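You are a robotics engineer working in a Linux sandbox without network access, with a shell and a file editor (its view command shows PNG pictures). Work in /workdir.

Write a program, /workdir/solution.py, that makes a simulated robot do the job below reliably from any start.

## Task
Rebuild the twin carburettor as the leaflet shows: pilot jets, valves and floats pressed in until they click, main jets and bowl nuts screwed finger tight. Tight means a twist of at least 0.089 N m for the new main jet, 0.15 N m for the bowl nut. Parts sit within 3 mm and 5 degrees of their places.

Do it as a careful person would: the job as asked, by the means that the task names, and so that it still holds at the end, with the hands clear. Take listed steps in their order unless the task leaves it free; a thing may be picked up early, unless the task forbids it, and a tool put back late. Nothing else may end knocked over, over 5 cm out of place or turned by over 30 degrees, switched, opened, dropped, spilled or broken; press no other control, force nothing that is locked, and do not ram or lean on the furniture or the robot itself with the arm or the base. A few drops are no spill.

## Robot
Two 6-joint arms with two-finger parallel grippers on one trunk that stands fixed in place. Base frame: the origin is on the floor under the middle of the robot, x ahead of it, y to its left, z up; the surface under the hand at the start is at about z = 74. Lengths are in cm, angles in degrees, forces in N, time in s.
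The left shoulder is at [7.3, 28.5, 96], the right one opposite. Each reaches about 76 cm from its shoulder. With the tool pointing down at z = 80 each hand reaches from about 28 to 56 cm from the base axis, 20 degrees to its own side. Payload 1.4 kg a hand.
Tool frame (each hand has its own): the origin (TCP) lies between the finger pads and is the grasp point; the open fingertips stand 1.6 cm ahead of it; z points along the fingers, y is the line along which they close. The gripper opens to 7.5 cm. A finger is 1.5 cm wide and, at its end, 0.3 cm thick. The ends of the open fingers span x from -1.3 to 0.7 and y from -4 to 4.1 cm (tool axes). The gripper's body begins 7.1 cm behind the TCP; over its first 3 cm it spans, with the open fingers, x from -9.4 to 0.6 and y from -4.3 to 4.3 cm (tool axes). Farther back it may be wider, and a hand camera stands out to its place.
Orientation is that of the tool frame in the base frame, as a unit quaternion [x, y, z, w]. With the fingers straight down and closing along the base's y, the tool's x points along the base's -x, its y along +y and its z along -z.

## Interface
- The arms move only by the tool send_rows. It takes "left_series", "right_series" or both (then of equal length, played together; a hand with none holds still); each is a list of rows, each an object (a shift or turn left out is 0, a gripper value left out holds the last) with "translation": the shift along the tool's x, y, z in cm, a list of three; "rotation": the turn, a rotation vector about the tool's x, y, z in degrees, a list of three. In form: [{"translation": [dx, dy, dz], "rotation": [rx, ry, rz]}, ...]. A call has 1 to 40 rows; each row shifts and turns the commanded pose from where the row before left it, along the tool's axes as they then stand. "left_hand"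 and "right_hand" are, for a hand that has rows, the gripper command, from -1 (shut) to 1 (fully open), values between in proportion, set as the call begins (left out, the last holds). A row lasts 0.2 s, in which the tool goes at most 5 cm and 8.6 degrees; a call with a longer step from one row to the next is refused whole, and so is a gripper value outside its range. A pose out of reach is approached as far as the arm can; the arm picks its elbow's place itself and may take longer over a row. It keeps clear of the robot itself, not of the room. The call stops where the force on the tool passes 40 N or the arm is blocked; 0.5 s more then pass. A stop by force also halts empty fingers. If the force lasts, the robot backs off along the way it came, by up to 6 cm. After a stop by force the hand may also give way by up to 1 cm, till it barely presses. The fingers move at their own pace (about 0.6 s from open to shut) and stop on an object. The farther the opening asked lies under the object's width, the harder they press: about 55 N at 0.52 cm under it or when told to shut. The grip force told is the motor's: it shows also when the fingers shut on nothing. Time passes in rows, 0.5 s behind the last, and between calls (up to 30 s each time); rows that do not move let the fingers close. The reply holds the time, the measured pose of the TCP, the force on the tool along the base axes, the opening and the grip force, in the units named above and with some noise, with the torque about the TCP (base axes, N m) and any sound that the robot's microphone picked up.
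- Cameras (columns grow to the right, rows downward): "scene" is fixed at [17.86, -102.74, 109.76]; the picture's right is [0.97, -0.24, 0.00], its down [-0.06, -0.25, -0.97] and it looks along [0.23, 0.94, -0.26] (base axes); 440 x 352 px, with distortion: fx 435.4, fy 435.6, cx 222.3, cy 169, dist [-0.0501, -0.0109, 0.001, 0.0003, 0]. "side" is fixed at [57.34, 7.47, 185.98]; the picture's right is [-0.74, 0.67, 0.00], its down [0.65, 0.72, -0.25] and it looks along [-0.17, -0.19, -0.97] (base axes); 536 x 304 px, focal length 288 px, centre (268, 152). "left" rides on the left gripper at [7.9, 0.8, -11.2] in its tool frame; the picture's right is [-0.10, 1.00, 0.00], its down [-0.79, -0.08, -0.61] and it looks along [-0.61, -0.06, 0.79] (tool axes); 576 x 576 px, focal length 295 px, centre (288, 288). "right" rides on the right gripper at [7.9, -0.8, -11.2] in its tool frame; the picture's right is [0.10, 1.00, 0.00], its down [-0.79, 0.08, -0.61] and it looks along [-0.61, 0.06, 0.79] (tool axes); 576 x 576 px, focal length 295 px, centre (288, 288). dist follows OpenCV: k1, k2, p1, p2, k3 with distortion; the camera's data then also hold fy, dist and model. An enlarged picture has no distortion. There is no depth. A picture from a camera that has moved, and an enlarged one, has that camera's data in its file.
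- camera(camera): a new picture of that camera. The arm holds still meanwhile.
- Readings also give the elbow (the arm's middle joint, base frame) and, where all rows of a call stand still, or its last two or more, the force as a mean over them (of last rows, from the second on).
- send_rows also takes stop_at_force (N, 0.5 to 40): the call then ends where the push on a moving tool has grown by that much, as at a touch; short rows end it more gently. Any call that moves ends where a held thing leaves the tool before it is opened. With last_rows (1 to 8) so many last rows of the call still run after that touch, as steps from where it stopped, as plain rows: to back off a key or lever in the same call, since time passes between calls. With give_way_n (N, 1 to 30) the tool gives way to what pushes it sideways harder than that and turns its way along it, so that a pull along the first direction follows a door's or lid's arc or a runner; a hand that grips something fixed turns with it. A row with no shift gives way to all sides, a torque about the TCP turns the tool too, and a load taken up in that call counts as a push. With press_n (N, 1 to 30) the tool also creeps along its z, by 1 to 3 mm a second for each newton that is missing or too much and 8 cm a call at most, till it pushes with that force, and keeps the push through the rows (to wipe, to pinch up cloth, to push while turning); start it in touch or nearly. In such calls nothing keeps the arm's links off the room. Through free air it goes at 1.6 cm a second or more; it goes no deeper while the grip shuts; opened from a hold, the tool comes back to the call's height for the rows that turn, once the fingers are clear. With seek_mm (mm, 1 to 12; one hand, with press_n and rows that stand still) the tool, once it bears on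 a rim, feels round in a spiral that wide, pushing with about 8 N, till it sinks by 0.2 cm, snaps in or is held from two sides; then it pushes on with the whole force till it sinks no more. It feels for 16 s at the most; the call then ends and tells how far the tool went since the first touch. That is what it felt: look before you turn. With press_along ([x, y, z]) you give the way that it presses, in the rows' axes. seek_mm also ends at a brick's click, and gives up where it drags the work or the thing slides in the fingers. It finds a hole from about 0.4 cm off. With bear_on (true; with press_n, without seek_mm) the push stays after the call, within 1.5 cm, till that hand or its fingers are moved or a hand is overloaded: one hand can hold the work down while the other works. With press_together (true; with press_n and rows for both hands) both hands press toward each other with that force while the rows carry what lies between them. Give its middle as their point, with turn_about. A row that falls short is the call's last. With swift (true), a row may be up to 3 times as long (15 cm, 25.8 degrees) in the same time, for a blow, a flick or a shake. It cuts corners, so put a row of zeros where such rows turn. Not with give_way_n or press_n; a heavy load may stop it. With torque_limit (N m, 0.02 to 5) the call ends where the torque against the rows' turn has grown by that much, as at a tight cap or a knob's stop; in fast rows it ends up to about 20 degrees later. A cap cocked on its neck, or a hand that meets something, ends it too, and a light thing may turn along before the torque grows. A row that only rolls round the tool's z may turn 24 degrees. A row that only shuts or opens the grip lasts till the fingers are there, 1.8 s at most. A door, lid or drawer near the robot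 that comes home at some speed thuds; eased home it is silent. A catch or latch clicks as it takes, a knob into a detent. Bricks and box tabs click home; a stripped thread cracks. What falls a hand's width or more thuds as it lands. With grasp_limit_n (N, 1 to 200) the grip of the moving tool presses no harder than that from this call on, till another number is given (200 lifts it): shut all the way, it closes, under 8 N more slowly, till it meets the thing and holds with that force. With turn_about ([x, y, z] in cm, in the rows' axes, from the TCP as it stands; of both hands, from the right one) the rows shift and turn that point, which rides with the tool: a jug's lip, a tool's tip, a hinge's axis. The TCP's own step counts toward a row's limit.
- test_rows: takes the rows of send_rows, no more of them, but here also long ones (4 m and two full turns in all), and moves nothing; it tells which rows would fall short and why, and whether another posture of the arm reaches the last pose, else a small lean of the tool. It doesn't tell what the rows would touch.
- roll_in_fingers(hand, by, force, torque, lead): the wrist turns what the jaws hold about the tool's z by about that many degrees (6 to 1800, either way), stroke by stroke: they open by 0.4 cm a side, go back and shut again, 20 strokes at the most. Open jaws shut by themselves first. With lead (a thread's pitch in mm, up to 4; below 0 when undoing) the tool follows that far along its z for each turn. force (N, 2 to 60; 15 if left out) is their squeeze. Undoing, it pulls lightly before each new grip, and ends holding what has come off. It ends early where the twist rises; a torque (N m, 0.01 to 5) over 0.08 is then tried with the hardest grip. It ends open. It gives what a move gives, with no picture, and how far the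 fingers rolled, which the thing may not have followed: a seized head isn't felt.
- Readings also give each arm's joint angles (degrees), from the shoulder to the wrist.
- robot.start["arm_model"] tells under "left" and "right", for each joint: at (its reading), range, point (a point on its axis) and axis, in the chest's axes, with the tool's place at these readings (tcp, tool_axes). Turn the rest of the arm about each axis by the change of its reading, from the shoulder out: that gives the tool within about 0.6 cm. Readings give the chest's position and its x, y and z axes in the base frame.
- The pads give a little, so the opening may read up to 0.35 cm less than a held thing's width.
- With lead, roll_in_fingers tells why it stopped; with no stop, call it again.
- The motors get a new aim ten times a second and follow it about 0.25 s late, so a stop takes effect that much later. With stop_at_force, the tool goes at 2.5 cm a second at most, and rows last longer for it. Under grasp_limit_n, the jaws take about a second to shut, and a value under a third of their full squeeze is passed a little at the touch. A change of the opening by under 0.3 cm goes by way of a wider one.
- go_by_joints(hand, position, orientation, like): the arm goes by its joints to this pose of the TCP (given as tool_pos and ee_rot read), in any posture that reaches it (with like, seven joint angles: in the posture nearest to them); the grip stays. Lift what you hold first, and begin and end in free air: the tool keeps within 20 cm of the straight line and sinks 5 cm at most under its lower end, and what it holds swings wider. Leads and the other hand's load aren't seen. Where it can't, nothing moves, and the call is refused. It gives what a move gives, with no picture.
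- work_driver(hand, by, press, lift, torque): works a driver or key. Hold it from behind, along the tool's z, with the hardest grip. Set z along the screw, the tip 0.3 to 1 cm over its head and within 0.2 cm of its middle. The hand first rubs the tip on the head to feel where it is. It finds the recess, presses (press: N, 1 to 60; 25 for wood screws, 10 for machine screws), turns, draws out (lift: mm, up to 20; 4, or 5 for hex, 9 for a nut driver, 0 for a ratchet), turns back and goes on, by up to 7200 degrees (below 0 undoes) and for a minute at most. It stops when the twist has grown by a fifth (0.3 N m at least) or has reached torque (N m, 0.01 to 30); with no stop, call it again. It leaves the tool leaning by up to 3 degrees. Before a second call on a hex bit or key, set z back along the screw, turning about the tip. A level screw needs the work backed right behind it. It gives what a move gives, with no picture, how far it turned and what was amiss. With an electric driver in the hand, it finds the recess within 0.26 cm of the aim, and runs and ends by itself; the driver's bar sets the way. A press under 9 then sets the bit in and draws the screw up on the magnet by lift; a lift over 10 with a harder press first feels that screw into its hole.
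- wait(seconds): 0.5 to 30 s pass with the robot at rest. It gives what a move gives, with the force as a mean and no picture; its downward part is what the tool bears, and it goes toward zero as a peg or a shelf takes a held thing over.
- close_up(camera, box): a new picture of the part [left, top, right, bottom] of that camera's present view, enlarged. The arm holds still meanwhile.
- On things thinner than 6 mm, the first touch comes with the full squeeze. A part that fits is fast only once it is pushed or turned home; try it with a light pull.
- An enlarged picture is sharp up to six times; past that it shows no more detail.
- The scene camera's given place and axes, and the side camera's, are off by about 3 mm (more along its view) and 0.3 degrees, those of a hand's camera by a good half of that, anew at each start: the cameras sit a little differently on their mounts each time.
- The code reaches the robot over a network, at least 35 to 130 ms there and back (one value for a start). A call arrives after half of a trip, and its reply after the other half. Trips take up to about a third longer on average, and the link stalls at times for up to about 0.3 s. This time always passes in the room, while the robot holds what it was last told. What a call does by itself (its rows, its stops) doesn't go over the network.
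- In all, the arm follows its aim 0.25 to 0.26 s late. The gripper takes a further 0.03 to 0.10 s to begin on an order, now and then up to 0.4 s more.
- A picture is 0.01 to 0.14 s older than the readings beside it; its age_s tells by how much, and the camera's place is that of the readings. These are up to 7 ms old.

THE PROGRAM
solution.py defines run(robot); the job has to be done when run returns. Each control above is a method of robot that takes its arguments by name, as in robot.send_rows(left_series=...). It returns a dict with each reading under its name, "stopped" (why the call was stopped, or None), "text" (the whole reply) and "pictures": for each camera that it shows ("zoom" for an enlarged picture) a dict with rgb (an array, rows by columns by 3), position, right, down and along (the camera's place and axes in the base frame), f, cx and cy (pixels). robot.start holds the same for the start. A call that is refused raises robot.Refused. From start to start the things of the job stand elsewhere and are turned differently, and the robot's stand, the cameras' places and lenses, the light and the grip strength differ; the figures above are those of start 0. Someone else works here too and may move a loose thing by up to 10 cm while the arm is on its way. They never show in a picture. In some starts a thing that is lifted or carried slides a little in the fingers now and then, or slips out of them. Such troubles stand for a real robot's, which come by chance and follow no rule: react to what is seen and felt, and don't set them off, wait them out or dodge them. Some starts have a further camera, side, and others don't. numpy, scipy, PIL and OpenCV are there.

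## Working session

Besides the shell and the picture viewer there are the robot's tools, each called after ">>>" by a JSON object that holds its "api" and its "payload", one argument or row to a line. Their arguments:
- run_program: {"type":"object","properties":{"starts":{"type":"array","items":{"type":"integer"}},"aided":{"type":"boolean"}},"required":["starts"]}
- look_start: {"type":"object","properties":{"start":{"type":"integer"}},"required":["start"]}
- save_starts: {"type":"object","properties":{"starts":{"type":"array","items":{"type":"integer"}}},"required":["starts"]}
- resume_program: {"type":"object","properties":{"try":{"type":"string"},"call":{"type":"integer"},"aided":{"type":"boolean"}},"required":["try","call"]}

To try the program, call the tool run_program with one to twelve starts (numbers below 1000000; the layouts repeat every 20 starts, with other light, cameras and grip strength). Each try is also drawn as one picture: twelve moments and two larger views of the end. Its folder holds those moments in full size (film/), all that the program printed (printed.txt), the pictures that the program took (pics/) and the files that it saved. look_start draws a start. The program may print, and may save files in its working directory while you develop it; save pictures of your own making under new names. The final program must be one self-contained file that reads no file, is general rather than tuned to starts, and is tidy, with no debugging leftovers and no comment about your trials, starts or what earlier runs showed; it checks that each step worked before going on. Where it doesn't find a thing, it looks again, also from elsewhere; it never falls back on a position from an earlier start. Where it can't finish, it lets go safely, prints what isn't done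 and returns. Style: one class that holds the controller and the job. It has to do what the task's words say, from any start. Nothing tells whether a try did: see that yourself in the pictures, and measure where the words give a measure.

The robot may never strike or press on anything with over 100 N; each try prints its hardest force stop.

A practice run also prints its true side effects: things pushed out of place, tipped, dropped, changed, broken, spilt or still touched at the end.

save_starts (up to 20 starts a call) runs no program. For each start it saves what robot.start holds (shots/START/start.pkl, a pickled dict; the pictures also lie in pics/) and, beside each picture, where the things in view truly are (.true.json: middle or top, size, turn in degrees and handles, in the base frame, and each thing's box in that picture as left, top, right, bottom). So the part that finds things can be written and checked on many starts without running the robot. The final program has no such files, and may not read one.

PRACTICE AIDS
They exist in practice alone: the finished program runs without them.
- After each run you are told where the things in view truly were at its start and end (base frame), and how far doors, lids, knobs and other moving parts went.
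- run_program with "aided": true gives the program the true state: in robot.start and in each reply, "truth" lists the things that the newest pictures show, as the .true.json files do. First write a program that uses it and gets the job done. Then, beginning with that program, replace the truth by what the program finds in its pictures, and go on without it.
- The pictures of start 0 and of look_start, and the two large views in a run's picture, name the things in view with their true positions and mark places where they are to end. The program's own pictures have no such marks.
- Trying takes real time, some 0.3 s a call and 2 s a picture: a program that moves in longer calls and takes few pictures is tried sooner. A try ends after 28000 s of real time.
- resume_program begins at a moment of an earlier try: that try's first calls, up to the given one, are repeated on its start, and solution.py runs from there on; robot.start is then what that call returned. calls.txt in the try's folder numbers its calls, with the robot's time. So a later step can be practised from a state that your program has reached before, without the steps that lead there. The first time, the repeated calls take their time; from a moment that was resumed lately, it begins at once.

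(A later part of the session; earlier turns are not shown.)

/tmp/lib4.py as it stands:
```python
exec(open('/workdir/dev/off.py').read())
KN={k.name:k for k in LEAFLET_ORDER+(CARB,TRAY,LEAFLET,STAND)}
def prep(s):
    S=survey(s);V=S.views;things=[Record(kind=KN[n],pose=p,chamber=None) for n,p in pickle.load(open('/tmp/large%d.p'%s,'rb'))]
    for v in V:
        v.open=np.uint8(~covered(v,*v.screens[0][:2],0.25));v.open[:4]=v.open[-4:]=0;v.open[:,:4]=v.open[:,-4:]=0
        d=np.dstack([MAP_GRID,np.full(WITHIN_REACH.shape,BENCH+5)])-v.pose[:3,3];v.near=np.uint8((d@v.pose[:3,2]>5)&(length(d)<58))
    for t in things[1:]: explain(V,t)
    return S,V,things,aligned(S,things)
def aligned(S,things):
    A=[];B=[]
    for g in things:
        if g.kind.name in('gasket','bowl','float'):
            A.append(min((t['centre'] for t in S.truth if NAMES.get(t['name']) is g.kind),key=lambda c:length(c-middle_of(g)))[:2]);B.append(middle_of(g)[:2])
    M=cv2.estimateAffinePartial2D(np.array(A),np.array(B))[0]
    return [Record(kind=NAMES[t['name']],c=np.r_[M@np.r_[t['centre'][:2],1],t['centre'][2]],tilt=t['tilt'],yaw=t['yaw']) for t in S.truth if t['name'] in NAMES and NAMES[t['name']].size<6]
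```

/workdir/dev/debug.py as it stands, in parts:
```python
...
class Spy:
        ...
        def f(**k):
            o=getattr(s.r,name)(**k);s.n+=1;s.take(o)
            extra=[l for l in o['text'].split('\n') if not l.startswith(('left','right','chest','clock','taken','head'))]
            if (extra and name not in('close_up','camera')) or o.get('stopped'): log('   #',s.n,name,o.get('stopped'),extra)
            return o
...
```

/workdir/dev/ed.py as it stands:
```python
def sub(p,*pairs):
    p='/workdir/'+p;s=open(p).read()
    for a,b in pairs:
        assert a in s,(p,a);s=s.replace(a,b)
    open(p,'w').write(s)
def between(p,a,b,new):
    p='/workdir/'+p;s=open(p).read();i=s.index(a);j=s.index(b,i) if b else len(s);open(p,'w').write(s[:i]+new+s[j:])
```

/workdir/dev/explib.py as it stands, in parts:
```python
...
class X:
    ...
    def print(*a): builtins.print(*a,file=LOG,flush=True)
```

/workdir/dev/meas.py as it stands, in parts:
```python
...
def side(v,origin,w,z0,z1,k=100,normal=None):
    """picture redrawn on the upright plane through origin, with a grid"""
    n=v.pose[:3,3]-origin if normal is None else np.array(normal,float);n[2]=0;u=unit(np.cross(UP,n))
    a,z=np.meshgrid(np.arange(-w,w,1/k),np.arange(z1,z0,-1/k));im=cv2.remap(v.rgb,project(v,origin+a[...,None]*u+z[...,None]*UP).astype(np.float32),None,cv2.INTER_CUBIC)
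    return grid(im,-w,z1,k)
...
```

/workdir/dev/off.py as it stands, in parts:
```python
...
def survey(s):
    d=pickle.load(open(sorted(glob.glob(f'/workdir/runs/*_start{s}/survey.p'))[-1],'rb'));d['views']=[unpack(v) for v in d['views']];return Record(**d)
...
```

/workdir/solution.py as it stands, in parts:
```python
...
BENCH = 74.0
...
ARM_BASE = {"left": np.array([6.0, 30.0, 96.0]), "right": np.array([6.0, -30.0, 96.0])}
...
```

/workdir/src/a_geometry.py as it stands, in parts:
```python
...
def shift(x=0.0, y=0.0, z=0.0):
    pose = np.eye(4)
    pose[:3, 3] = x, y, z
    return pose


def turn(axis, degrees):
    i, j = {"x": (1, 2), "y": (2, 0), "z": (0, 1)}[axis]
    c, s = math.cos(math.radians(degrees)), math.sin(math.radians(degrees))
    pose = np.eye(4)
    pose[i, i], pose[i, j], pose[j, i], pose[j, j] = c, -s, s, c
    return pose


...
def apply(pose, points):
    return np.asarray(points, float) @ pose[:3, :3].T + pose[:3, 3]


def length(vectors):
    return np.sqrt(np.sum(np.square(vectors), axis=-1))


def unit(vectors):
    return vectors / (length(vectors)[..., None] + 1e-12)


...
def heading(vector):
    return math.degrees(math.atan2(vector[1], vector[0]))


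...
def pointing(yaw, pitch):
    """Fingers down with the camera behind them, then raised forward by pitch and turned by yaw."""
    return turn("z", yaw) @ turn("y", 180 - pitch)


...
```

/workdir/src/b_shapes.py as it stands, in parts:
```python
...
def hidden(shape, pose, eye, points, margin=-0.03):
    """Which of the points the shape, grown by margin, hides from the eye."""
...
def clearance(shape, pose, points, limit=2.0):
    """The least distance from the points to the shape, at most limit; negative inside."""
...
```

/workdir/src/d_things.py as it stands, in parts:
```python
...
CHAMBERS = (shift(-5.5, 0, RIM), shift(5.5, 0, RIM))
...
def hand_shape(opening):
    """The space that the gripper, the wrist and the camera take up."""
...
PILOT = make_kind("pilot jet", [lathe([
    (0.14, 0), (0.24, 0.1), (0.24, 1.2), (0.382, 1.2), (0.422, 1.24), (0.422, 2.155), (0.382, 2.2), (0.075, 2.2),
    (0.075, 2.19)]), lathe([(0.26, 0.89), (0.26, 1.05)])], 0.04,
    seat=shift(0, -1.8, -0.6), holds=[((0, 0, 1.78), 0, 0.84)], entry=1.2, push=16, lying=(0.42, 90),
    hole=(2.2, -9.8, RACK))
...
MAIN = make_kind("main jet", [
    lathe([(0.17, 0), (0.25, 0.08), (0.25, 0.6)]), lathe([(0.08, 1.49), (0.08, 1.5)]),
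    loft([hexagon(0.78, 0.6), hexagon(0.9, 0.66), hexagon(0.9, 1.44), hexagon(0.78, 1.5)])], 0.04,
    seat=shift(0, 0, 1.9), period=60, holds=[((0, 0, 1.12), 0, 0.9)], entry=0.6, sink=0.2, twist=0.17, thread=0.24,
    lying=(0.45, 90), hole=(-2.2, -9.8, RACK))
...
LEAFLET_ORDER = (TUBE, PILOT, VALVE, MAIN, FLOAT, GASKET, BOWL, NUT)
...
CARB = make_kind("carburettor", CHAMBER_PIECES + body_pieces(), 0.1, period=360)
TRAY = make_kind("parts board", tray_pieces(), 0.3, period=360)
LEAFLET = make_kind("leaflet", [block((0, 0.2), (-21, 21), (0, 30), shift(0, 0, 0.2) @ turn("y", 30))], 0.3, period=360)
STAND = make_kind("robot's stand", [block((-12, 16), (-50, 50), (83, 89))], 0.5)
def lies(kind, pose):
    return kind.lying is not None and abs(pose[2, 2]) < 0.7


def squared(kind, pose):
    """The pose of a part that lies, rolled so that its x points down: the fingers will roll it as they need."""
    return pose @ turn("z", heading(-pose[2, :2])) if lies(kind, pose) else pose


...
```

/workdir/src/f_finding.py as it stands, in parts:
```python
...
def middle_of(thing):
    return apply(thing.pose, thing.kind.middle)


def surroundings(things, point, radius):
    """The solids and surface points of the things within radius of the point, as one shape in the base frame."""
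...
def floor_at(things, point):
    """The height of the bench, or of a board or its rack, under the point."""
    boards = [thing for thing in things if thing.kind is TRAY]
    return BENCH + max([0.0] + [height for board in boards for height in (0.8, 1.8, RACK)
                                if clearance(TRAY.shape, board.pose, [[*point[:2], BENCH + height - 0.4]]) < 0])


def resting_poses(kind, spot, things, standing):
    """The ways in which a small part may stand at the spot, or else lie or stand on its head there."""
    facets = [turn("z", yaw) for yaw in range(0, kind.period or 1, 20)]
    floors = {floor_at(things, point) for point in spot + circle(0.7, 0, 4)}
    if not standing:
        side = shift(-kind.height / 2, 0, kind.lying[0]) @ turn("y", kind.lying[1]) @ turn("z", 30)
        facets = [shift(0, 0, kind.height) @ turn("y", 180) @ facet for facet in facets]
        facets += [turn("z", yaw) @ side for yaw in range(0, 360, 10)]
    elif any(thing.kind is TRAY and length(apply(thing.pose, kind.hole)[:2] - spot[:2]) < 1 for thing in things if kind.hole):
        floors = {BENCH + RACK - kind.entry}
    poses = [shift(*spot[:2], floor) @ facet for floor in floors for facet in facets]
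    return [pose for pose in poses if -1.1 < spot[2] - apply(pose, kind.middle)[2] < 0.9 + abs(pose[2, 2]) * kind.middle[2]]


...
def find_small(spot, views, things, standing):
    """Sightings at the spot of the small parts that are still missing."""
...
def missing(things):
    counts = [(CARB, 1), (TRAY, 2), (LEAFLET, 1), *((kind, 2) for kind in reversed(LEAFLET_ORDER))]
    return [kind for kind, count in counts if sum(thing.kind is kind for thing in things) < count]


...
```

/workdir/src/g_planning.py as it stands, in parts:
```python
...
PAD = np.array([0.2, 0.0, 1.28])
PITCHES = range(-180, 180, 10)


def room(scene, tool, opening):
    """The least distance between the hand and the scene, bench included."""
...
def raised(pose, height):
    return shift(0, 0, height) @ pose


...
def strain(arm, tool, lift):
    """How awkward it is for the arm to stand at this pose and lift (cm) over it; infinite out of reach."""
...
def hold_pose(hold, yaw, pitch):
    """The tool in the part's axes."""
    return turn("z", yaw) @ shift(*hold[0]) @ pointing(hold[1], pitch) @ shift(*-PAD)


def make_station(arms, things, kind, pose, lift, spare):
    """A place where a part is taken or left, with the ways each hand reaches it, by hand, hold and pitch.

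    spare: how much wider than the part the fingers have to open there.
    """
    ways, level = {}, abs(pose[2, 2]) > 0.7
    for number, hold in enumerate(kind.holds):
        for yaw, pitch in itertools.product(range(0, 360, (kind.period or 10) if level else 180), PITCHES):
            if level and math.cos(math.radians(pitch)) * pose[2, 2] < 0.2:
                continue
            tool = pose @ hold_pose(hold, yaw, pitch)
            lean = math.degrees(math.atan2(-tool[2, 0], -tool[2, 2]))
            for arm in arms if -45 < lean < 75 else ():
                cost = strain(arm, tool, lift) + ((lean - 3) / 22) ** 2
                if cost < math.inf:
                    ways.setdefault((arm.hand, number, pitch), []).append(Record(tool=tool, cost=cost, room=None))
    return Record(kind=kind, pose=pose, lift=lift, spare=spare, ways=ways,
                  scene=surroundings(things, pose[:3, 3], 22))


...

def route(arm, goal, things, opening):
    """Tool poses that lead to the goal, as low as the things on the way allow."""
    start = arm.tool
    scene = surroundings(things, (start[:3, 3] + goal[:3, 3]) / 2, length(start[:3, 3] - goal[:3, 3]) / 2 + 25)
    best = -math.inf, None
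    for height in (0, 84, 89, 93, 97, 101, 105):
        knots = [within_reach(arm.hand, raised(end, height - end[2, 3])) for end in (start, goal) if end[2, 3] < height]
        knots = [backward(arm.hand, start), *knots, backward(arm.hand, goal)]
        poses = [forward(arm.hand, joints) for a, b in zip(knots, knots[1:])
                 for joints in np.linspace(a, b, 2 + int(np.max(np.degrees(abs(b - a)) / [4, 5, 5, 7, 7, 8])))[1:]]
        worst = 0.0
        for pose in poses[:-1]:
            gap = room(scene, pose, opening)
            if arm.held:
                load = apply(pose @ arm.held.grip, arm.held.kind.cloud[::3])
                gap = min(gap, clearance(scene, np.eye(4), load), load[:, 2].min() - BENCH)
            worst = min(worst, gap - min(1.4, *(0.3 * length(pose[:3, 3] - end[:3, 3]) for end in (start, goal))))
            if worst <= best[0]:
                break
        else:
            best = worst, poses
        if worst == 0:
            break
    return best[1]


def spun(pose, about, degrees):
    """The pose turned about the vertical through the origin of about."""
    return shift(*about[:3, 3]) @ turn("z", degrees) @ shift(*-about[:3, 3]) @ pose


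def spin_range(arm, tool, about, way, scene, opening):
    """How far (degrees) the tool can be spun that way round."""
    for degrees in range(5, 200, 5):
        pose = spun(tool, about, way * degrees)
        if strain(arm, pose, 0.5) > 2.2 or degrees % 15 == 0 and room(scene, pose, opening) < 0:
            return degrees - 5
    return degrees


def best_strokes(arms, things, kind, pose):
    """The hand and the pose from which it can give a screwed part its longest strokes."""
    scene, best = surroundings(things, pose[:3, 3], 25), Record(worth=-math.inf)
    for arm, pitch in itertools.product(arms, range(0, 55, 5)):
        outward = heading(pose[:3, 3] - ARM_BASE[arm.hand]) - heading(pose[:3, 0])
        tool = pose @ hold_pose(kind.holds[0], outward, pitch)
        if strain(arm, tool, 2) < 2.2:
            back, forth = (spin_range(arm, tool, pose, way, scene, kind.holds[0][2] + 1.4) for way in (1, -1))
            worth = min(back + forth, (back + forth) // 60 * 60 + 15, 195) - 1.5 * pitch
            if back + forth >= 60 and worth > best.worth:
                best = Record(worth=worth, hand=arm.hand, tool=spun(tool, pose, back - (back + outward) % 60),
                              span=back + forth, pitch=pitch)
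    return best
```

```bash
cd /workdir && python - <<'E'
import sys;sys.path.insert(0,'/workdir/dev')
from ed import *
G='src/g_planning.py'
sub(G,("PITCHES = range(-180, 180, 10)\n","EYE = np.array([7.9, 0.0, -11.2])\n"))
between(G,'def make_station','def route','''@functools.lru_cache(maxsize=None)
def grips_for(name):
    """The ways in which the fingers can hold a part without touching the rest of it."""
    kind = next(kind for kind in LEAFLET_ORDER if kind.name == name)
    grips = [Record(tool=hold_pose(hold, 0, pitch), width=hold[2]) for hold in kind.holds
             for pitch in range(-180, 180, 5) if pitch % 10 == 0 or 30 < abs(pitch) < 150]
    return [grip for grip in grips if clearance(hand_shape(round(grip.width + 0.1, 1)), grip.tool, kind.shape.points) > 0]


def make_station(arms, things, kind, pose, lift, spare, grips=None):
    """A place where a part is taken or left, with the ways in which each hand reaches it with each grip.

    spare: how much wider than the part the fingers have to open there. grips: given where the part is held already.
    """
    ways, yaws = {}, range(0, 360, 180 if lies(kind, pose) else kind.period or 10)
    for (number, grip), yaw in itertools.product(enumerate(grips or grips_for(kind.name)), yaws):
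        tool = raised(pose @ turn("z", yaw) @ grip.tool, 0.18 * lies(kind, pose))
        lean = math.degrees(math.atan2(-tool[2, 0], -tool[2, 2]))
        for arm in arms if -58 < lean < 73 else ():
            plumb = abs(tool[:2, 2] @ unit(tool[:2, 3] - ARM_BASE[arm.hand][:2])) < 0.1
            cost = strain(arm, tool, lift) + ((lean - 3) / 22) ** 2 + 0.6 * plumb
            if cost < math.inf:
                ways.setdefault((arm.hand, number), []).append(Record(tool=tool, width=grip.width, cost=cost, room=None))
    return Record(kind=kind, pose=pose, lift=lift, spare=spare, ways=ways, least=-0.3 if grips else -0.1,
                  scene=surroundings(things, pose[:3, 3], 22))


def rest_station(arms, things, kind, pose, grips=None):
    return make_station(arms, things, kind, pose, 2.5 if kind.lying else 3.2, 0.8, grips)


def seat_station(arms, things, kind, pose, grips=None):
    return make_station(arms, things, kind, pose, max(kind.entry + 1.2, (3 if kind.lying else 4.1) - kind.seat[2, 3]), 0.0,
                        grips)


def best_way(station, key):
    """The cheapest of a station's ways for one hand and grip, once the room around the hand is counted in."""
    while True:
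        way = min(station.ways.get(key, ()), key=lambda way: way.cost, default=Record(cost=math.inf, room=0))
        if way.room is not None:
            return way
        above = raised(way.tool, station.lift)
        way.room = room(station.scene, way.tool, way.width + station.spare)
        if way.room > station.least:
            way.room = min(way.room, room(station.scene, above, way.width + station.spare))
        blind = hidden(station.scene, np.eye(4), apply(above, EYE), apply(way.tool, [PAD]))[0]
        way.cost += 0.8 / (way.room - station.least + 0.05) + 3 * blind if way.room > station.least else math.inf


def best_carry(start, end, limit):
    """The cheapest grip, if under the limit, with which one hand takes a part at one station to the other."""
    def bound(key):
        return sum(min(way.cost for way in station.ways[key]) for station in (start, end))

    best = None
    for key in sorted(sorted(start.ways.keys() & end.ways.keys()), key=bound):
        if bound(key) < limit:
            take, leave = best_way(start, key), best_way(end, key)
            if take.cost + leave.cost < limit:
                limit = take.cost + leave.cost
                best = Record(cost=limit, hand=key[0], start=start, end=end, take=take, leave=leave)
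    return best


def free_poses(kind, things, lying):
    """Poses on the boards, or on the bench between them, in which the part can be set down clear of all else."""
    boards = [thing.pose for thing in things if thing.kind is TRAY]
    spots = [apply(board, (x, y, 0)) for board in boards for x, y in ((-4.4, -9.6), (4.4, -9.6), (-5, -3), (-5, 6), (5, -0.5))]
    spots += [share * apply(boards[0], (0, y, 0)) + (1 - share) * apply(boards[-1], (0, y, 0))
              for share in (0.35, 0.5, 0.65) for y in (-9, -3) if len(boards) > 1]
    turns = [turn("z", yaw) for yaw in range(0, kind.period or 1, 30 if kind.period < 360 else 45)]
    turns += [turn("z", yaw) @ on_its_side(kind) for yaw in range(0, 360, 90) if lying]
    poses = []
    for spot in spots:
        floor, scene = floor_at(things, spot), surroundings(things, spot, 12)
        for pose in (shift(*spot[:2], floor) @ one for one in turns):
            cloud = apply(pose, kind.cloud)
            cloud[:, 2] = np.maximum(cloud[:, 2], floor + 0.7)
            if clearance(scene, np.eye(4), cloud) > 0.6 and (floor < BENCH + 1 or kind.lying and not lies(kind, pose)):
                poses.append(pose)
    return poses


def best_chain(arms, things, part, seat):
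    """The cheapest carries that bring a part to its seat; between two of them it is set down and taken anew."""
    kind, relay = part.kind, 12
    start, end = rest_station(arms, things, kind, part.pose), seat_station(arms, things, kind, seat)
    best, chains, stops = Record(cost=150, carries=[]), [Record(cost=0, carries=[], end=start)], None
    for relays in range(3):
        for chain in chains:
            if carry := best_carry(chain.end, end, best.cost - chain.cost):
                best = Record(cost=chain.cost + carry.cost, carries=chain.carries + [carry])
        if best.cost < (relays + 2) * relay or relays == 2:
            return best
        stops = stops or [rest_station(arms, things, kind, pose) for pose in free_poses(kind, things, part.pose[2, 2] < -0.2)]
        further = []
        for stop in stops:
            options = [Record(cost=chain.cost + relay + carry.cost, carries=chain.carries + [carry], end=stop)
                       for chain in chains if (carry := best_carry(chain.end, stop, best.cost - chain.cost - relay))]
            further += sorted(options, key=lambda chain: chain.cost)[:1]
        chains = further


def best_vantage(arms, things, point, turned):
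    """A hand and a pose from which its camera sees the point from near by, turned about that much to one side."""
    scene, options = surroundings(things, point, 30), []
    for arm, yaw, pitch, back in itertools.product(arms, range(-75, 76, 15), (0, 15, 30, 45), (5, 9, 14)):
        tool = shift(*point) @ pointing(heading(point - ARM_BASE[arm.hand]) + yaw, pitch) @ shift(-2, 0, -back)
        options.append((strain(arm, tool, 0) + abs(yaw - turned) / 20 + abs(pitch - 15) / 15 + back / 4, arm.hand, tool))
    for cost, hand, tool in sorted(options, key=lambda option: option[0]):
        if cost < math.inf and room(scene, tool, 3) > 1.4 and not hidden(scene, np.eye(4), apply(tool, EYE), [point])[0]:
            return Record(hand=hand, tool=tool)
    return None


''')
sub(G,('''    for degrees in range(5, 200, 5):
        pose = spun(tool, about, way * degrees)
        if strain(arm, pose, 0.5) > 2.2 or degrees % 15 == 0 and room(scene, pose, opening) < 0:''','''    least = min(0.0, room(scene, tool, opening) - 0.1)
    for degrees in range(5, 200, 5):
        pose = spun(tool, about, way * degrees)
        if strain(arm, pose, 0.5) > 2.2 or degrees % 15 == 0 and room(scene, pose, opening) < least:'''),
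("        if strain(arm, tool, 2) < 2.2:","        if strain(arm, tool, 2) < 2.2 and room(scene, tool, kind.holds[0][2] + 1.4) > -0.05:"))
sub('src/f_finding.py',('''        side = shift(-kind.height / 2, 0, kind.lying[0]) @ turn("y", kind.lying[1]) @ turn("z", 30)
''',''),('turn("z", yaw) @ side for','turn("z", yaw) @ on_its_side(kind) @ turn("z", 30) for'))
sub('src/d_things.py',('def squared','''def on_its_side(kind):
    return shift(-kind.height / 2, 0, kind.lying[0]) @ turn("y", kind.lying[1])


def squared'''))
E
cat > dev/mkfound.py <<'E'
exec(open('/tmp/lib4.py').read())
H={(6,'e'):-110,(8,'f'):96,(11,'f'):91,(12,'p'):20,(15,'f'):55,(16,'f'):150,(17,'f'):-178,(19,'e'):98,(19,'p'):65,(19,'f'):-28}
for s in range(20):
    things=[Record(kind=KN[n],pose=p,chamber=None) for n,p in pickle.load(open('/workdir/dev/found/%d.p'%s,'rb'))]
    S=Record(**pickle.load(open(sorted(glob.glob(f'/workdir/runs/*_start{s}/survey.p'))[-1],'rb')))
    for g in aligned(S,things):
        if not any(t.kind is g.kind and length(middle_of(t)-g.c)<.7 for t in things):
            things.append(Record(kind=g.kind,pose=shift(*g.c)@turn('z',H.get((s,g.kind.name[0]),0))@turn('y',g.tilt)@shift(*-g.kind.middle)))
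    if s in(10,15,19):
        p=np.array({19:(46,-50,75.4),15:(29.7,-45.3,75.4),10:(35,-40,76)}[s],float);f=max(find_small(p,survey(s).views,things,False),key=lambda f:f.proof);print(s,f.proof,f.pose[:3,2]);things.append(f)
    assert not missing(things)
    pickle.dump(([(t.kind.name,t.pose) for t in things],{h:a['trim'] if isinstance(a,dict) else a.trim for h,a in S.arms.items()}),open('/workdir/dev/found/all%d.p'%s,'wb'))
E
python dev/mkfound.py
cat > dev/t_plan.py <<'E'
exec(open('/workdir/dev/off.py').read())
KN={k.name:k for k in LEAFLET_ORDER+(CARB,TRAY,LEAFLET,STAND)}
lean=lambda t:math.degrees(math.atan2(-t[2,0],-t[2,2]))
def load(s):
    T,A=pickle.load(open('/workdir/dev/found/all%d.p'%s,'rb'));return [Record(kind=KN[n],pose=p,chamber=None) for n,p in T],[Record(hand=h,trim=t) for h,t in A.items()]
def dry(things,arms,tag):
    carb=things[1];o='%s:'%tag;t0=time.time()
    for kind in LEAFLET_ORDER:
        seats=[carb.pose@c@kind.seat for c in CHAMBERS];P=[t for t in things if t.kind is kind]
        C=[[best_chain(arms,[t for t in things if t is not p],p,st) for st in seats] for p in P]
        if C[0][0].cost+C[1][1].cost>C[1][0].cost+C[0][1].cost: P=P[::-1];C=C[::-1]
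        o+=' '+kind.name.split()[-1 if kind is not PILOT and kind is not MAIN else 0][0].upper()
        for ch in(0,1):
            c=C[ch][ch];o+='%.0f'%c.cost
            if len(c.carries)>1 or c.cost>24 or lies(kind,P[ch].pose): o+='['+' '.join('%s%.0f/%.2f>%.0f/%.2f@%.1f'%(k.hand[0],lean(k.take.tool),k.take.room,lean(k.leave.tool),k.leave.room,k.end.pose[2,3]-74) for k in c.carries)+']'
            o+=','*(1-ch);P[ch].pose=seats[ch];P[ch].chamber=ch
    print(o,'%.0fs'%(time.time()-t0),flush=True)
if __name__=='__main__':
    for s in map(int,sys.argv[1:]): dry(*load(s),s)
E
(timeout 550 python dev/t_plan.py 0 1 2 3 4 5 6 7 8 19 >/tmp/a.txt & timeout 550 python dev/t_plan.py 9 10 11 12 13 14 15 16 17 18 > /tmp/b.txt; wait); cat /tmp/a.txt /tmp/b.txt
```

```text
10 0.6224724916844996 [ 0. -0. -1.]
15 0.5860341954436462 [ 0.46 -0.89  0.1 ]
19 0.564382866618539 [0.01 1.   0.07]
0: T6,5 P8,5 V10,6 M10,7 F26[l31/0.86>30/0.91@0.0 r20/0.95>20/0.19@10.1],8 G15,10 B11,6 N7,4 8s
1: T6,5 P4,4 V10,6 M8,6 F24[l-10/0.89>-10/0.98@0.0 l20/0.95>20/0.19@10.1],7 G11,10 B8,6 N5,4 8s
2: T5,6 P4,6 V6,8 M7,9 F5,8 G10,12 B6,8 N4,7 8s
3: T12,6 P9,5 V12,10 M12,7 F14,24[l10/1.01>10/1.01@0.0 r20/0.95>20/0.19@10.0] G16,11 B13,7 N10,5 7s
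4: T9,5 P5,150[] V6,7 M7,7 F7,7 G10,10 B6,7 N4,4 12s
5: T8,5 P6,5 V10,6 M10,6 F11,7 G14,10 B9,6 N5,4 7s
6: T150[],7 P8,6 V13,10 M12,9 F17,9 G16,12 B14,7 N8,5 9s
7: T5,5 P5,5 V6,6 M7,7 F7,8 G10,10 B6,7 N4,5 8s
8: T6,5 P6,4 V6,32[r40/0.04>-50/0.53@3.4 r10/1.06>10/0.08@10.0] M7,7 F11,7 G12,10 B6,7 N5,4 9s
19: T150[],7 P4,150[] V7,150[] M6,12 F5,22[l11/1.02>10/0.98@0.8 l20/0.92>20/0.17@10.0] G11,12 B8,9 N14[r-26/0.28>60/0.15@11.7],7 9s
9: T7,6 P4,5 V7,5 M7,6 F21[l10/0.94>10/1.01@0.0 r20/0.95>20/0.17@10.0],8 G11,10 B7,7 N5,4 10s
10: T5,5 P4,4 V6,7 M8,7 F7,8 G11,11 B7,7 N4,38[r55/1.14>-42/0.32@1.7 r-33/0.96>50/0.14@11.8] 8s
11: T6,5 P4,4 V6,32[r35/0.17>-55/0.18@3.4 r10/1.09>10/0.08@10.1] M10,7 F9,7 G12,10 B8,6 N4,4 9s
12: T5,5 P17[l-30/0.12>60/0.05@10.1],4 V5,5 M6,6 F23[r10/1.05>10/1.12@0.8 r10/1.12>10/0.24@10.0],11 G11,10 B10,7 N7,4 7s
13: T6,5 P4,4 V7,6 M7,7 F22[r-10/0.73>-10/0.98@0.0 l10/1.01>10/0.24@10.1],24[l-10/1.04>-10/0.96@0.8 l20/0.93>20/0.19@10.1] G10,10 B7,6 N4,4 8s
14: T8,5 P8,5 V7,6 M10,7 F21[l10/0.81>10/1.01@0.0 r20/0.95>20/0.17@10.0],19[r10/1.07>10/1.01@0.0 l10/1.01>10/0.25@10.0] G12,11 B9,7 N7,5 8s
15: T7,5 P6,5 V150[],5 M9,7 F9,8 G12,10 B8,6 N5,12[r-34/0.84>50/0.14@11.8] 9s
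16: T5,5 P4,5 V5,150[] M7,7 F8,7 G10,11 B6,6 N4,4 9s
17: T8,7 P7,6 V150[],12 M11,10 F10,11 G13,13 B9,9 N7,8 8s
18: T5,5 P4,5 V7,6 M7,7 F9,23[l-10/0.59>-10/0.98@0.0 r10/1.01>10/0.24@10.1] G12,10 B8,6 N4,11 8s
```

```bash
cd /workdir && wc -l src/*.py dev/*.py && cat src/a_geometry.py src/b_shapes.py
```

```text
   203 src/a_geometry.py
   116 src/b_shapes.py
   143 src/c_vision.py
   185 src/d_things.py
    89 src/e_calibration.py
   225 src/f_finding.py
   215 src/g_planning.py
   140 src/h_control.py
   206 src/i_handling.py
     9 dev/build.py
    63 dev/cal2.py
    35 dev/cal3.py
    36 dev/cal4.py
    31 dev/cal5.py
    17 dev/cal6.py
    42 dev/cal7.py
    57 dev/debug.py
     7 dev/ed.py
    75 dev/explib.py
    41 dev/kinfit.py
    28 dev/m_big.py
    25 dev/m_carb.py
    40 dev/m_fing.py
    27 dev/m_small.py
    34 dev/m_tray.py
    60 dev/meas.py
    12 dev/mkfound.py
    13 dev/mont.py
    22 dev/off.py
    15 dev/plot.py
    10 dev/recal.py
    27 dev/rings.py
    65 dev/sfm.py
    17 dev/t_find.py
    19 dev/t_plan.py
    10 dev/x1.py
    22 dev/x2.py
    13 dev/x3.py
    26 dev/x4.py
    10 dev/x5.py
    31 dev/x6.py
    17 dev/x7.py
    33 dev/x_lib.py
     6 dev/x_survey.py
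  2517 total
"""Rebuilds the twin carburettor in the leaflet's order.

Lengths are in cm. Poses are 4 x 4 matrices. Angles are in degrees, except joint vectors (radians).
"""
import functools
import itertools
import math
from types import SimpleNamespace as Record

import cv2
import numpy as np
from scipy.fft import fft2, ifft2
from scipy.spatial.transform import Rotation

HANDS = ("left", "right")
BENCH = 74.0
UP = np.array([0.0, 0.0, 1.0])


# ---------------------------------------------------------------- poses

def shift(x=0.0, y=0.0, z=0.0):
    pose = np.eye(4)
    pose[:3, 3] = x, y, z
    return pose


def turn(axis, degrees):
    i, j = {"x": (1, 2), "y": (2, 0), "z": (0, 1)}[axis]
    c, s = math.cos(math.radians(degrees)), math.sin(math.radians(degrees))
    pose = np.eye(4)
    pose[i, i], pose[i, j], pose[j, i], pose[j, j] = c, -s, s, c
    return pose


def inverse(pose):
    back = np.eye(4)
    back[:3, :3] = pose[:3, :3].T
    back[:3, 3] = -pose[:3, 3] @ pose[:3, :3]
    return back


def apply(pose, points):
    return np.asarray(points, float) @ pose[:3, :3].T + pose[:3, 3]


def length(vectors):
    return np.sqrt(np.sum(np.square(vectors), axis=-1))


def unit(vectors):
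    return vectors / (length(vectors)[..., None] + 1e-12)


def wrap(degrees, period=360.0):
    return (degrees + period / 2) % period - period / 2


def heading(vector):
    return math.degrees(math.atan2(vector[1], vector[0]))


def angle(a, b):
    return math.degrees(math.acos(min(1.0, max(-1.0, float(unit(a) @ unit(b))))))


def nudged(pose, step):
    """The pose shifted by step[:3] and turned by the rotation vector step[3:], in its own axes."""
    change = shift(*step[:3])
    change[:3, :3] = cv2.Rodrigues(np.radians(np.asarray(step[3:], float)))[0]
    return pose @ change


def offset(origin, pose):
    """The step with which nudged() leads from origin to pose."""
    change = inverse(origin) @ pose
    return np.r_[change[:3, 3], Rotation.from_matrix(change[:3, :3]).as_rotvec(degrees=True)]


def blend(start, end, count):
    step = offset(start, end)
    return [nudged(start, step * (i + 1) / count) for i in range(count)]


def aimed(pose, axis):
    """The pose turned the shortest way so that its z lies along axis."""
    local = unit(axis @ pose[:3, :3])
    return nudged(pose, np.r_[0, 0, 0, unit(np.cross(UP, local)) * angle(UP, local)])


# ---------------------------------------------------------------- arms

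ARM_BASE = {"left": np.array([6.0, 30.0, 96.0]), "right": np.array([6.0, -30.0, 96.0])}
LINKS = [((0, 0, 0), "z"), ((2, 0, 0), "y"), ((0, 0, 26.4), "y"), ((24.5, 0, 6), "y"), ((7.4, 0, 0), "z"),
         ((0, 0, 0), "x")]
FLANGE = shift(16.635, 0, -4.4) @ turn("y", 90)
JOINT_RANGE = np.radians([[-148, 148], [-88, 118], [-72, 85], [-88, 88], [-88, 88], [-118, 118]])
JOINT_PLAY = np.array([-0.105, 0.02, 0, 0.15, 0.15, 0])
JOINT_STIFFNESS = np.array([80, 80, 80, 10, 10, 10])
JOINT_SAG = np.array([0, 0.04, 0.11, 0, 0.3, 0])


def joint_frames(hand, joints):
    pose, frames = shift(*ARM_BASE[hand]), []
    for (link, axis), value in zip(LINKS, np.degrees(joints)):
        step = turn(axis, value)
        step[:3, 3] = link
        pose = pose @ step
        frames.append(pose)
    return frames


def forward(hand, joints):
    return joint_frames(hand, joints)[-1] @ FLANGE


def backward(hand, tool):
    """Joint angles for a tool pose; beyond reach the elbow's angle lies outside its range."""
    wrist = tool @ inverse(FLANGE)
    x, y, z = wrist[:3, 3] - ARM_BASE[hand]
    swing = math.atan2(y, x)
    axes = turn("z", -math.degrees(swing)) @ wrist
    slope = math.atan2(-axes[2, 0], axes[0, 0])
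    out, up = math.hypot(x, y) - 2 - 7.4 * math.cos(slope), z + 7.4 * math.sin(slope)
    upper, lower = 26.4, math.hypot(24.5, 6)
    bend = math.acos(min(1.0, max(-1.0, (out ** 2 + up ** 2 - upper ** 2 - lower ** 2) / (2 * upper * lower))))
    shoulder = math.atan2(out, up) - math.atan2(lower * math.sin(bend), upper + lower * math.cos(bend))
    elbow = bend - math.atan2(24.5, 6)
    return np.array([swing, shoulder, elbow, slope - shoulder - elbow, math.asin(min(1.0, max(-1.0, axes[1, 0]))),
                     math.atan2(-axes[1, 2], axes[1, 1])])


def joint_margin(joints):
    return math.degrees(min((joints - JOINT_RANGE[:, 0]).min(), (JOINT_RANGE[:, 1] - joints).min()))


def load_torques(hand, joints, point, force, torque):
    """The joint torques (N m) with which the hand exerts this force (N) and torque (N m) at the point."""
    return np.array([frame[:3, "xyz".index(axis)] @ (np.cross(point - frame[:3, 3], force) / 100 + torque)
                     for frame, (_, axis) in zip(joint_frames(hand, joints), LINKS)])


def weight_torques(joints):
    """Torques (N m) of the arm's own weight about the shoulder, the elbow and the first two wrist joints."""
    shoulder, forearm, slope = np.cumsum(joints[1:4])
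    wrist = (1.05 + 0.69 * math.cos(joints[4])) * math.cos(slope)
    elbow = wrist + 4.95 * math.cos(forearm) + 1.21 * math.sin(forearm)
    return np.array([0, elbow + 8.5 * math.sin(shoulder), elbow, wrist,
                     -0.69 * math.sin(joints[4]) * math.sin(slope), 0])


def joint_errors(trim, joints, swing):
    """True minus read joint angles: each joint's offset and sag, and its play taken up by weight or the last swing."""
    torques = weight_torques(joints)
    return np.radians(trim[:6] + JOINT_SAG * torques + JOINT_PLAY * np.r_[swing, np.tanh(torques[1:] / 0.15)])


def stand_error(hand, trim):
    return nudged(shift(*ARM_BASE[hand]), trim[6:12]) @ shift(*-ARM_BASE[hand])


def true_tool(hand, trim, joints, swing):
    return stand_error(hand, trim) @ forward(hand, joints + joint_errors(trim, joints, swing))


def read_joints(hand, trim, tool, swing=0.0):
    """The joint readings at which the tool truly has this pose."""
    joints = backward(hand, inverse(stand_error(hand, trim)) @ tool)
    return joints - joint_errors(trim, joints - np.radians(trim[:6]), swing)


def pointing(yaw, pitch):
    """Fingers down with the camera behind them, then raised forward by pitch and turned by yaw."""
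    return turn("z", yaw) @ turn("y", 180 - pitch)


# ---------------------------------------------------------------- pictures

def camera_pose(picture):
    pose = shift(*picture["position"])
    axes = np.column_stack([picture["right"], picture["down"], picture["along"]])
    pose[:3, :3] = Rotation.from_matrix(axes).as_matrix()
    return pose


def project(view, points):
    local = (np.asarray(points, float) - view.pose[:3, 3]) @ view.pose[:3, :3]
    return view.centre + view.f * local[..., :2] / np.maximum(local[..., 2:], 0.5)


def cast(view, pixels, height):
    """Where the rays through these pixels meet the level plane at that height."""
    flat = (np.asarray(pixels, float) - view.centre) / view.f
    rays = flat @ view.pose[:3, :2].T + view.pose[:3, 2]
    return view.pose[:3, 3] + rays * (height - view.pose[2, 3]) / np.minimum(rays[..., 2:], -1e-3)


def from_above(view, image, height, corner, size, cell):
    """The image redrawn on a level grid at that height; columns run along x and rows along y."""
    lens = np.array([[view.f, 0, view.centre[0]], [0, view.f, view.centre[1]], [0, 0, 1]])
    grid = np.array([[cell, 0, corner[0]], [0, cell, corner[1]], [0, 0, height], [0, 0, 1]])
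    return cv2.warpPerspective(image, lens @ inverse(view.pose)[:3] @ grid, size,
                               flags=cv2.INTER_LINEAR | cv2.WARP_INVERSE_MAP)
from a_geometry import *


# ---------------------------------------------------------------- shapes

def circle(radius, z, count=32):
    angles = np.arange(count) * 2 * np.pi / count
    return np.column_stack([radius * np.cos(angles), radius * np.sin(angles), np.full(count, z)])


def hexagon(flats, z):
    return circle(flats / math.sqrt(3), z, 6)


def rounded(half_x, half_y, radius, z):
    corners = np.array([[1, 1, 0], [-1, 1, 0], [-1, -1, 0], [1, -1, 0]]) * [half_x - radius, half_y - radius, 0]
    if radius == 0:
        return corners + [0, 0, z]
    arc = circle(radius, z, 24)
    return np.vstack([corner + arc[np.arange(6 * i, 6 * i + 7) % 24] for i, corner in enumerate(corners)])


def loft(rings, at=np.eye(4), seen=True, solid=True):
    """A skin over a stack of level rings, outside upward and then down any bore."""
    return Record(rings=np.array(rings, float), at=at, seen=seen, solid=solid)


def lathe(profile, at=np.eye(4), **kind):
    return loft([circle(radius, z) for radius, z in profile], at, **kind)


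def block(xs, ys, zs, at=np.eye(4), radius=0, **kind):
    rings = [rounded((xs[1] - xs[0]) / 2, (ys[1] - ys[0]) / 2, radius, z) for z in zs]
    return loft(rings, at @ shift(sum(xs) / 2, sum(ys) / 2), **kind)


def loft_edges(piece):
    """Each edge's two ends and the normals of the two faces that meet in it."""
    rings, after = piece.rings, np.roll(piece.rings, -1, axis=1)
    faces = unit(np.cross(after[1:] - rings[:-1], rings[1:] - after[:-1]))
    cap = np.broadcast_to(UP, faces[:1].shape)
    bore = rings[-1, 0, 2] < rings[-2, 0, 2]
    inward = unit(np.cross(UP, after[-1:] - rings[-1:]))
    capped = np.concatenate([-cap, faces, inward if bore else cap])
    around = np.stack([rings, after, capped[:-1], capped[1:]], axis=2)
    upward = np.stack([rings[:-1], rings[1:], np.roll(faces, 1, axis=1), faces], axis=2)
    edges = np.concatenate([around, upward]).reshape(-1, 4, 3) @ piece.at[:3, :3].T
    edges[:, :2] += piece.at[:3, 3]
    return edges


def loft_solids(piece):
    """Convex solids, each as 26 planes (normal, -distance), that fill the loft's rising stretches."""
    sides, solids = circle(1, 0, 24), []
    for low, high in zip(piece.rings[:-1], piece.rings[1:]):
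        rise = high[0, 2] - low[0, 2]
        if rise > 0.1:
            near, far = (low @ sides.T).max(0), (high @ sides.T).max(0)
            lean = (far - near) / rise
            walls = np.column_stack([sides[:, :2], -lean, lean * low[0, 2] - near]) / np.hypot(1, lean)[:, None]
            planes = np.vstack([walls, [0, 0, -1, low[0, 2]], [0, 0, 1, -high[0, 2]]])
            solids.append((planes @ inverse(piece.at), apply(piece.at, np.vstack([low, high]))))
    return solids


def shape_from(edges, solids, spacing):
    """Edge samples for matching pictures, and convex solids for hiding and for clearance."""
    spans = length(edges[:, 1] - edges[:, 0])
    sharp = np.sum(edges[:, 2] * edges[:, 3], axis=1) < 0.9
    marks = np.arange(spacing / 2, spans.sum(), spacing)
    owner = np.searchsorted(np.cumsum(spans), marks)
    tangents = unit(edges[owner, 1] - edges[owner, 0])
    points = edges[owner, 1] - tangents * (np.cumsum(spans)[owner] - marks)[:, None]
    middles = np.array([(corners.min(0) + corners.max(0)) / 2 for _, corners in solids])
    return Record(points=points, tangents=tangents, faces=edges[owner, 2:], sharp=sharp[owner], spacing=spacing,
                  planes=np.array([planes for planes, _ in solids], np.float32), middles=middles,
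                  radii=np.array([length(corners - m).max() for (_, corners), m in zip(solids, middles)]),
                  hulls=[corners for _, corners in solids], corners=np.unique(np.round(edges[:, 0], 3), axis=0))


def make_shape(pieces, spacing):
    edges = np.concatenate([loft_edges(piece) for piece in pieces if piece.seen])
    return shape_from(edges, [solid for piece in pieces if piece.solid for solid in loft_solids(piece)], spacing)


def contour_of(shape):
    return Record(**{**vars(shape), "sharp": np.zeros(len(shape.points), bool)})


def thinned(points, cell):
    return points[np.unique(np.round(points / cell), axis=0, return_index=True)[1]]


def hidden(shape, pose, eye, points, margin=-0.03):
    """Which of the points the shape, grown by margin, hides from the eye."""
    back = inverse(pose)
    eye, points = apply(back, eye), apply(back, points)
    rays, to_middles = unit(points - eye), shape.middles - eye
    ray, solid = np.nonzero(np.sum(to_middles ** 2, axis=1) - (rays @ to_middles.T) ** 2
                            < (shape.radii + margin) ** 2)
    at_eye = (shape.planes @ np.r_[eye, 1].astype(np.float32) - np.float32(margin))[solid]
    rate = (shape.planes[solid, :, :3] @ (points - eye).astype(np.float32)[ray, :, None])[..., 0] + np.float32(1e-9)
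    crossing = -at_eye / rate
    enter, leave = np.where(rate < 0, crossing, 0).max(1), np.where(rate > 0, crossing, 1).min(1)
    return np.bincount(ray[enter < leave], minlength=len(points)) > 0


def clearance(shape, pose, points, limit=2.0):
    """The least distance from the points to the shape, at most limit; negative inside."""
    points = apply(inverse(pose), points)
    gaps = np.sum(points ** 2, axis=1)[:, None] + np.sum(shape.middles ** 2, axis=1) - 2 * points @ shape.middles.T
    point, solid = np.nonzero(gaps < (shape.radii + limit) ** 2)
    if len(point) == 0:
        return limit
    extended = np.column_stack([points, np.ones(len(points))]).astype(np.float32)
    return min(limit, float((shape.planes[solid] @ extended[point, :, None]).max(1).min()))
```

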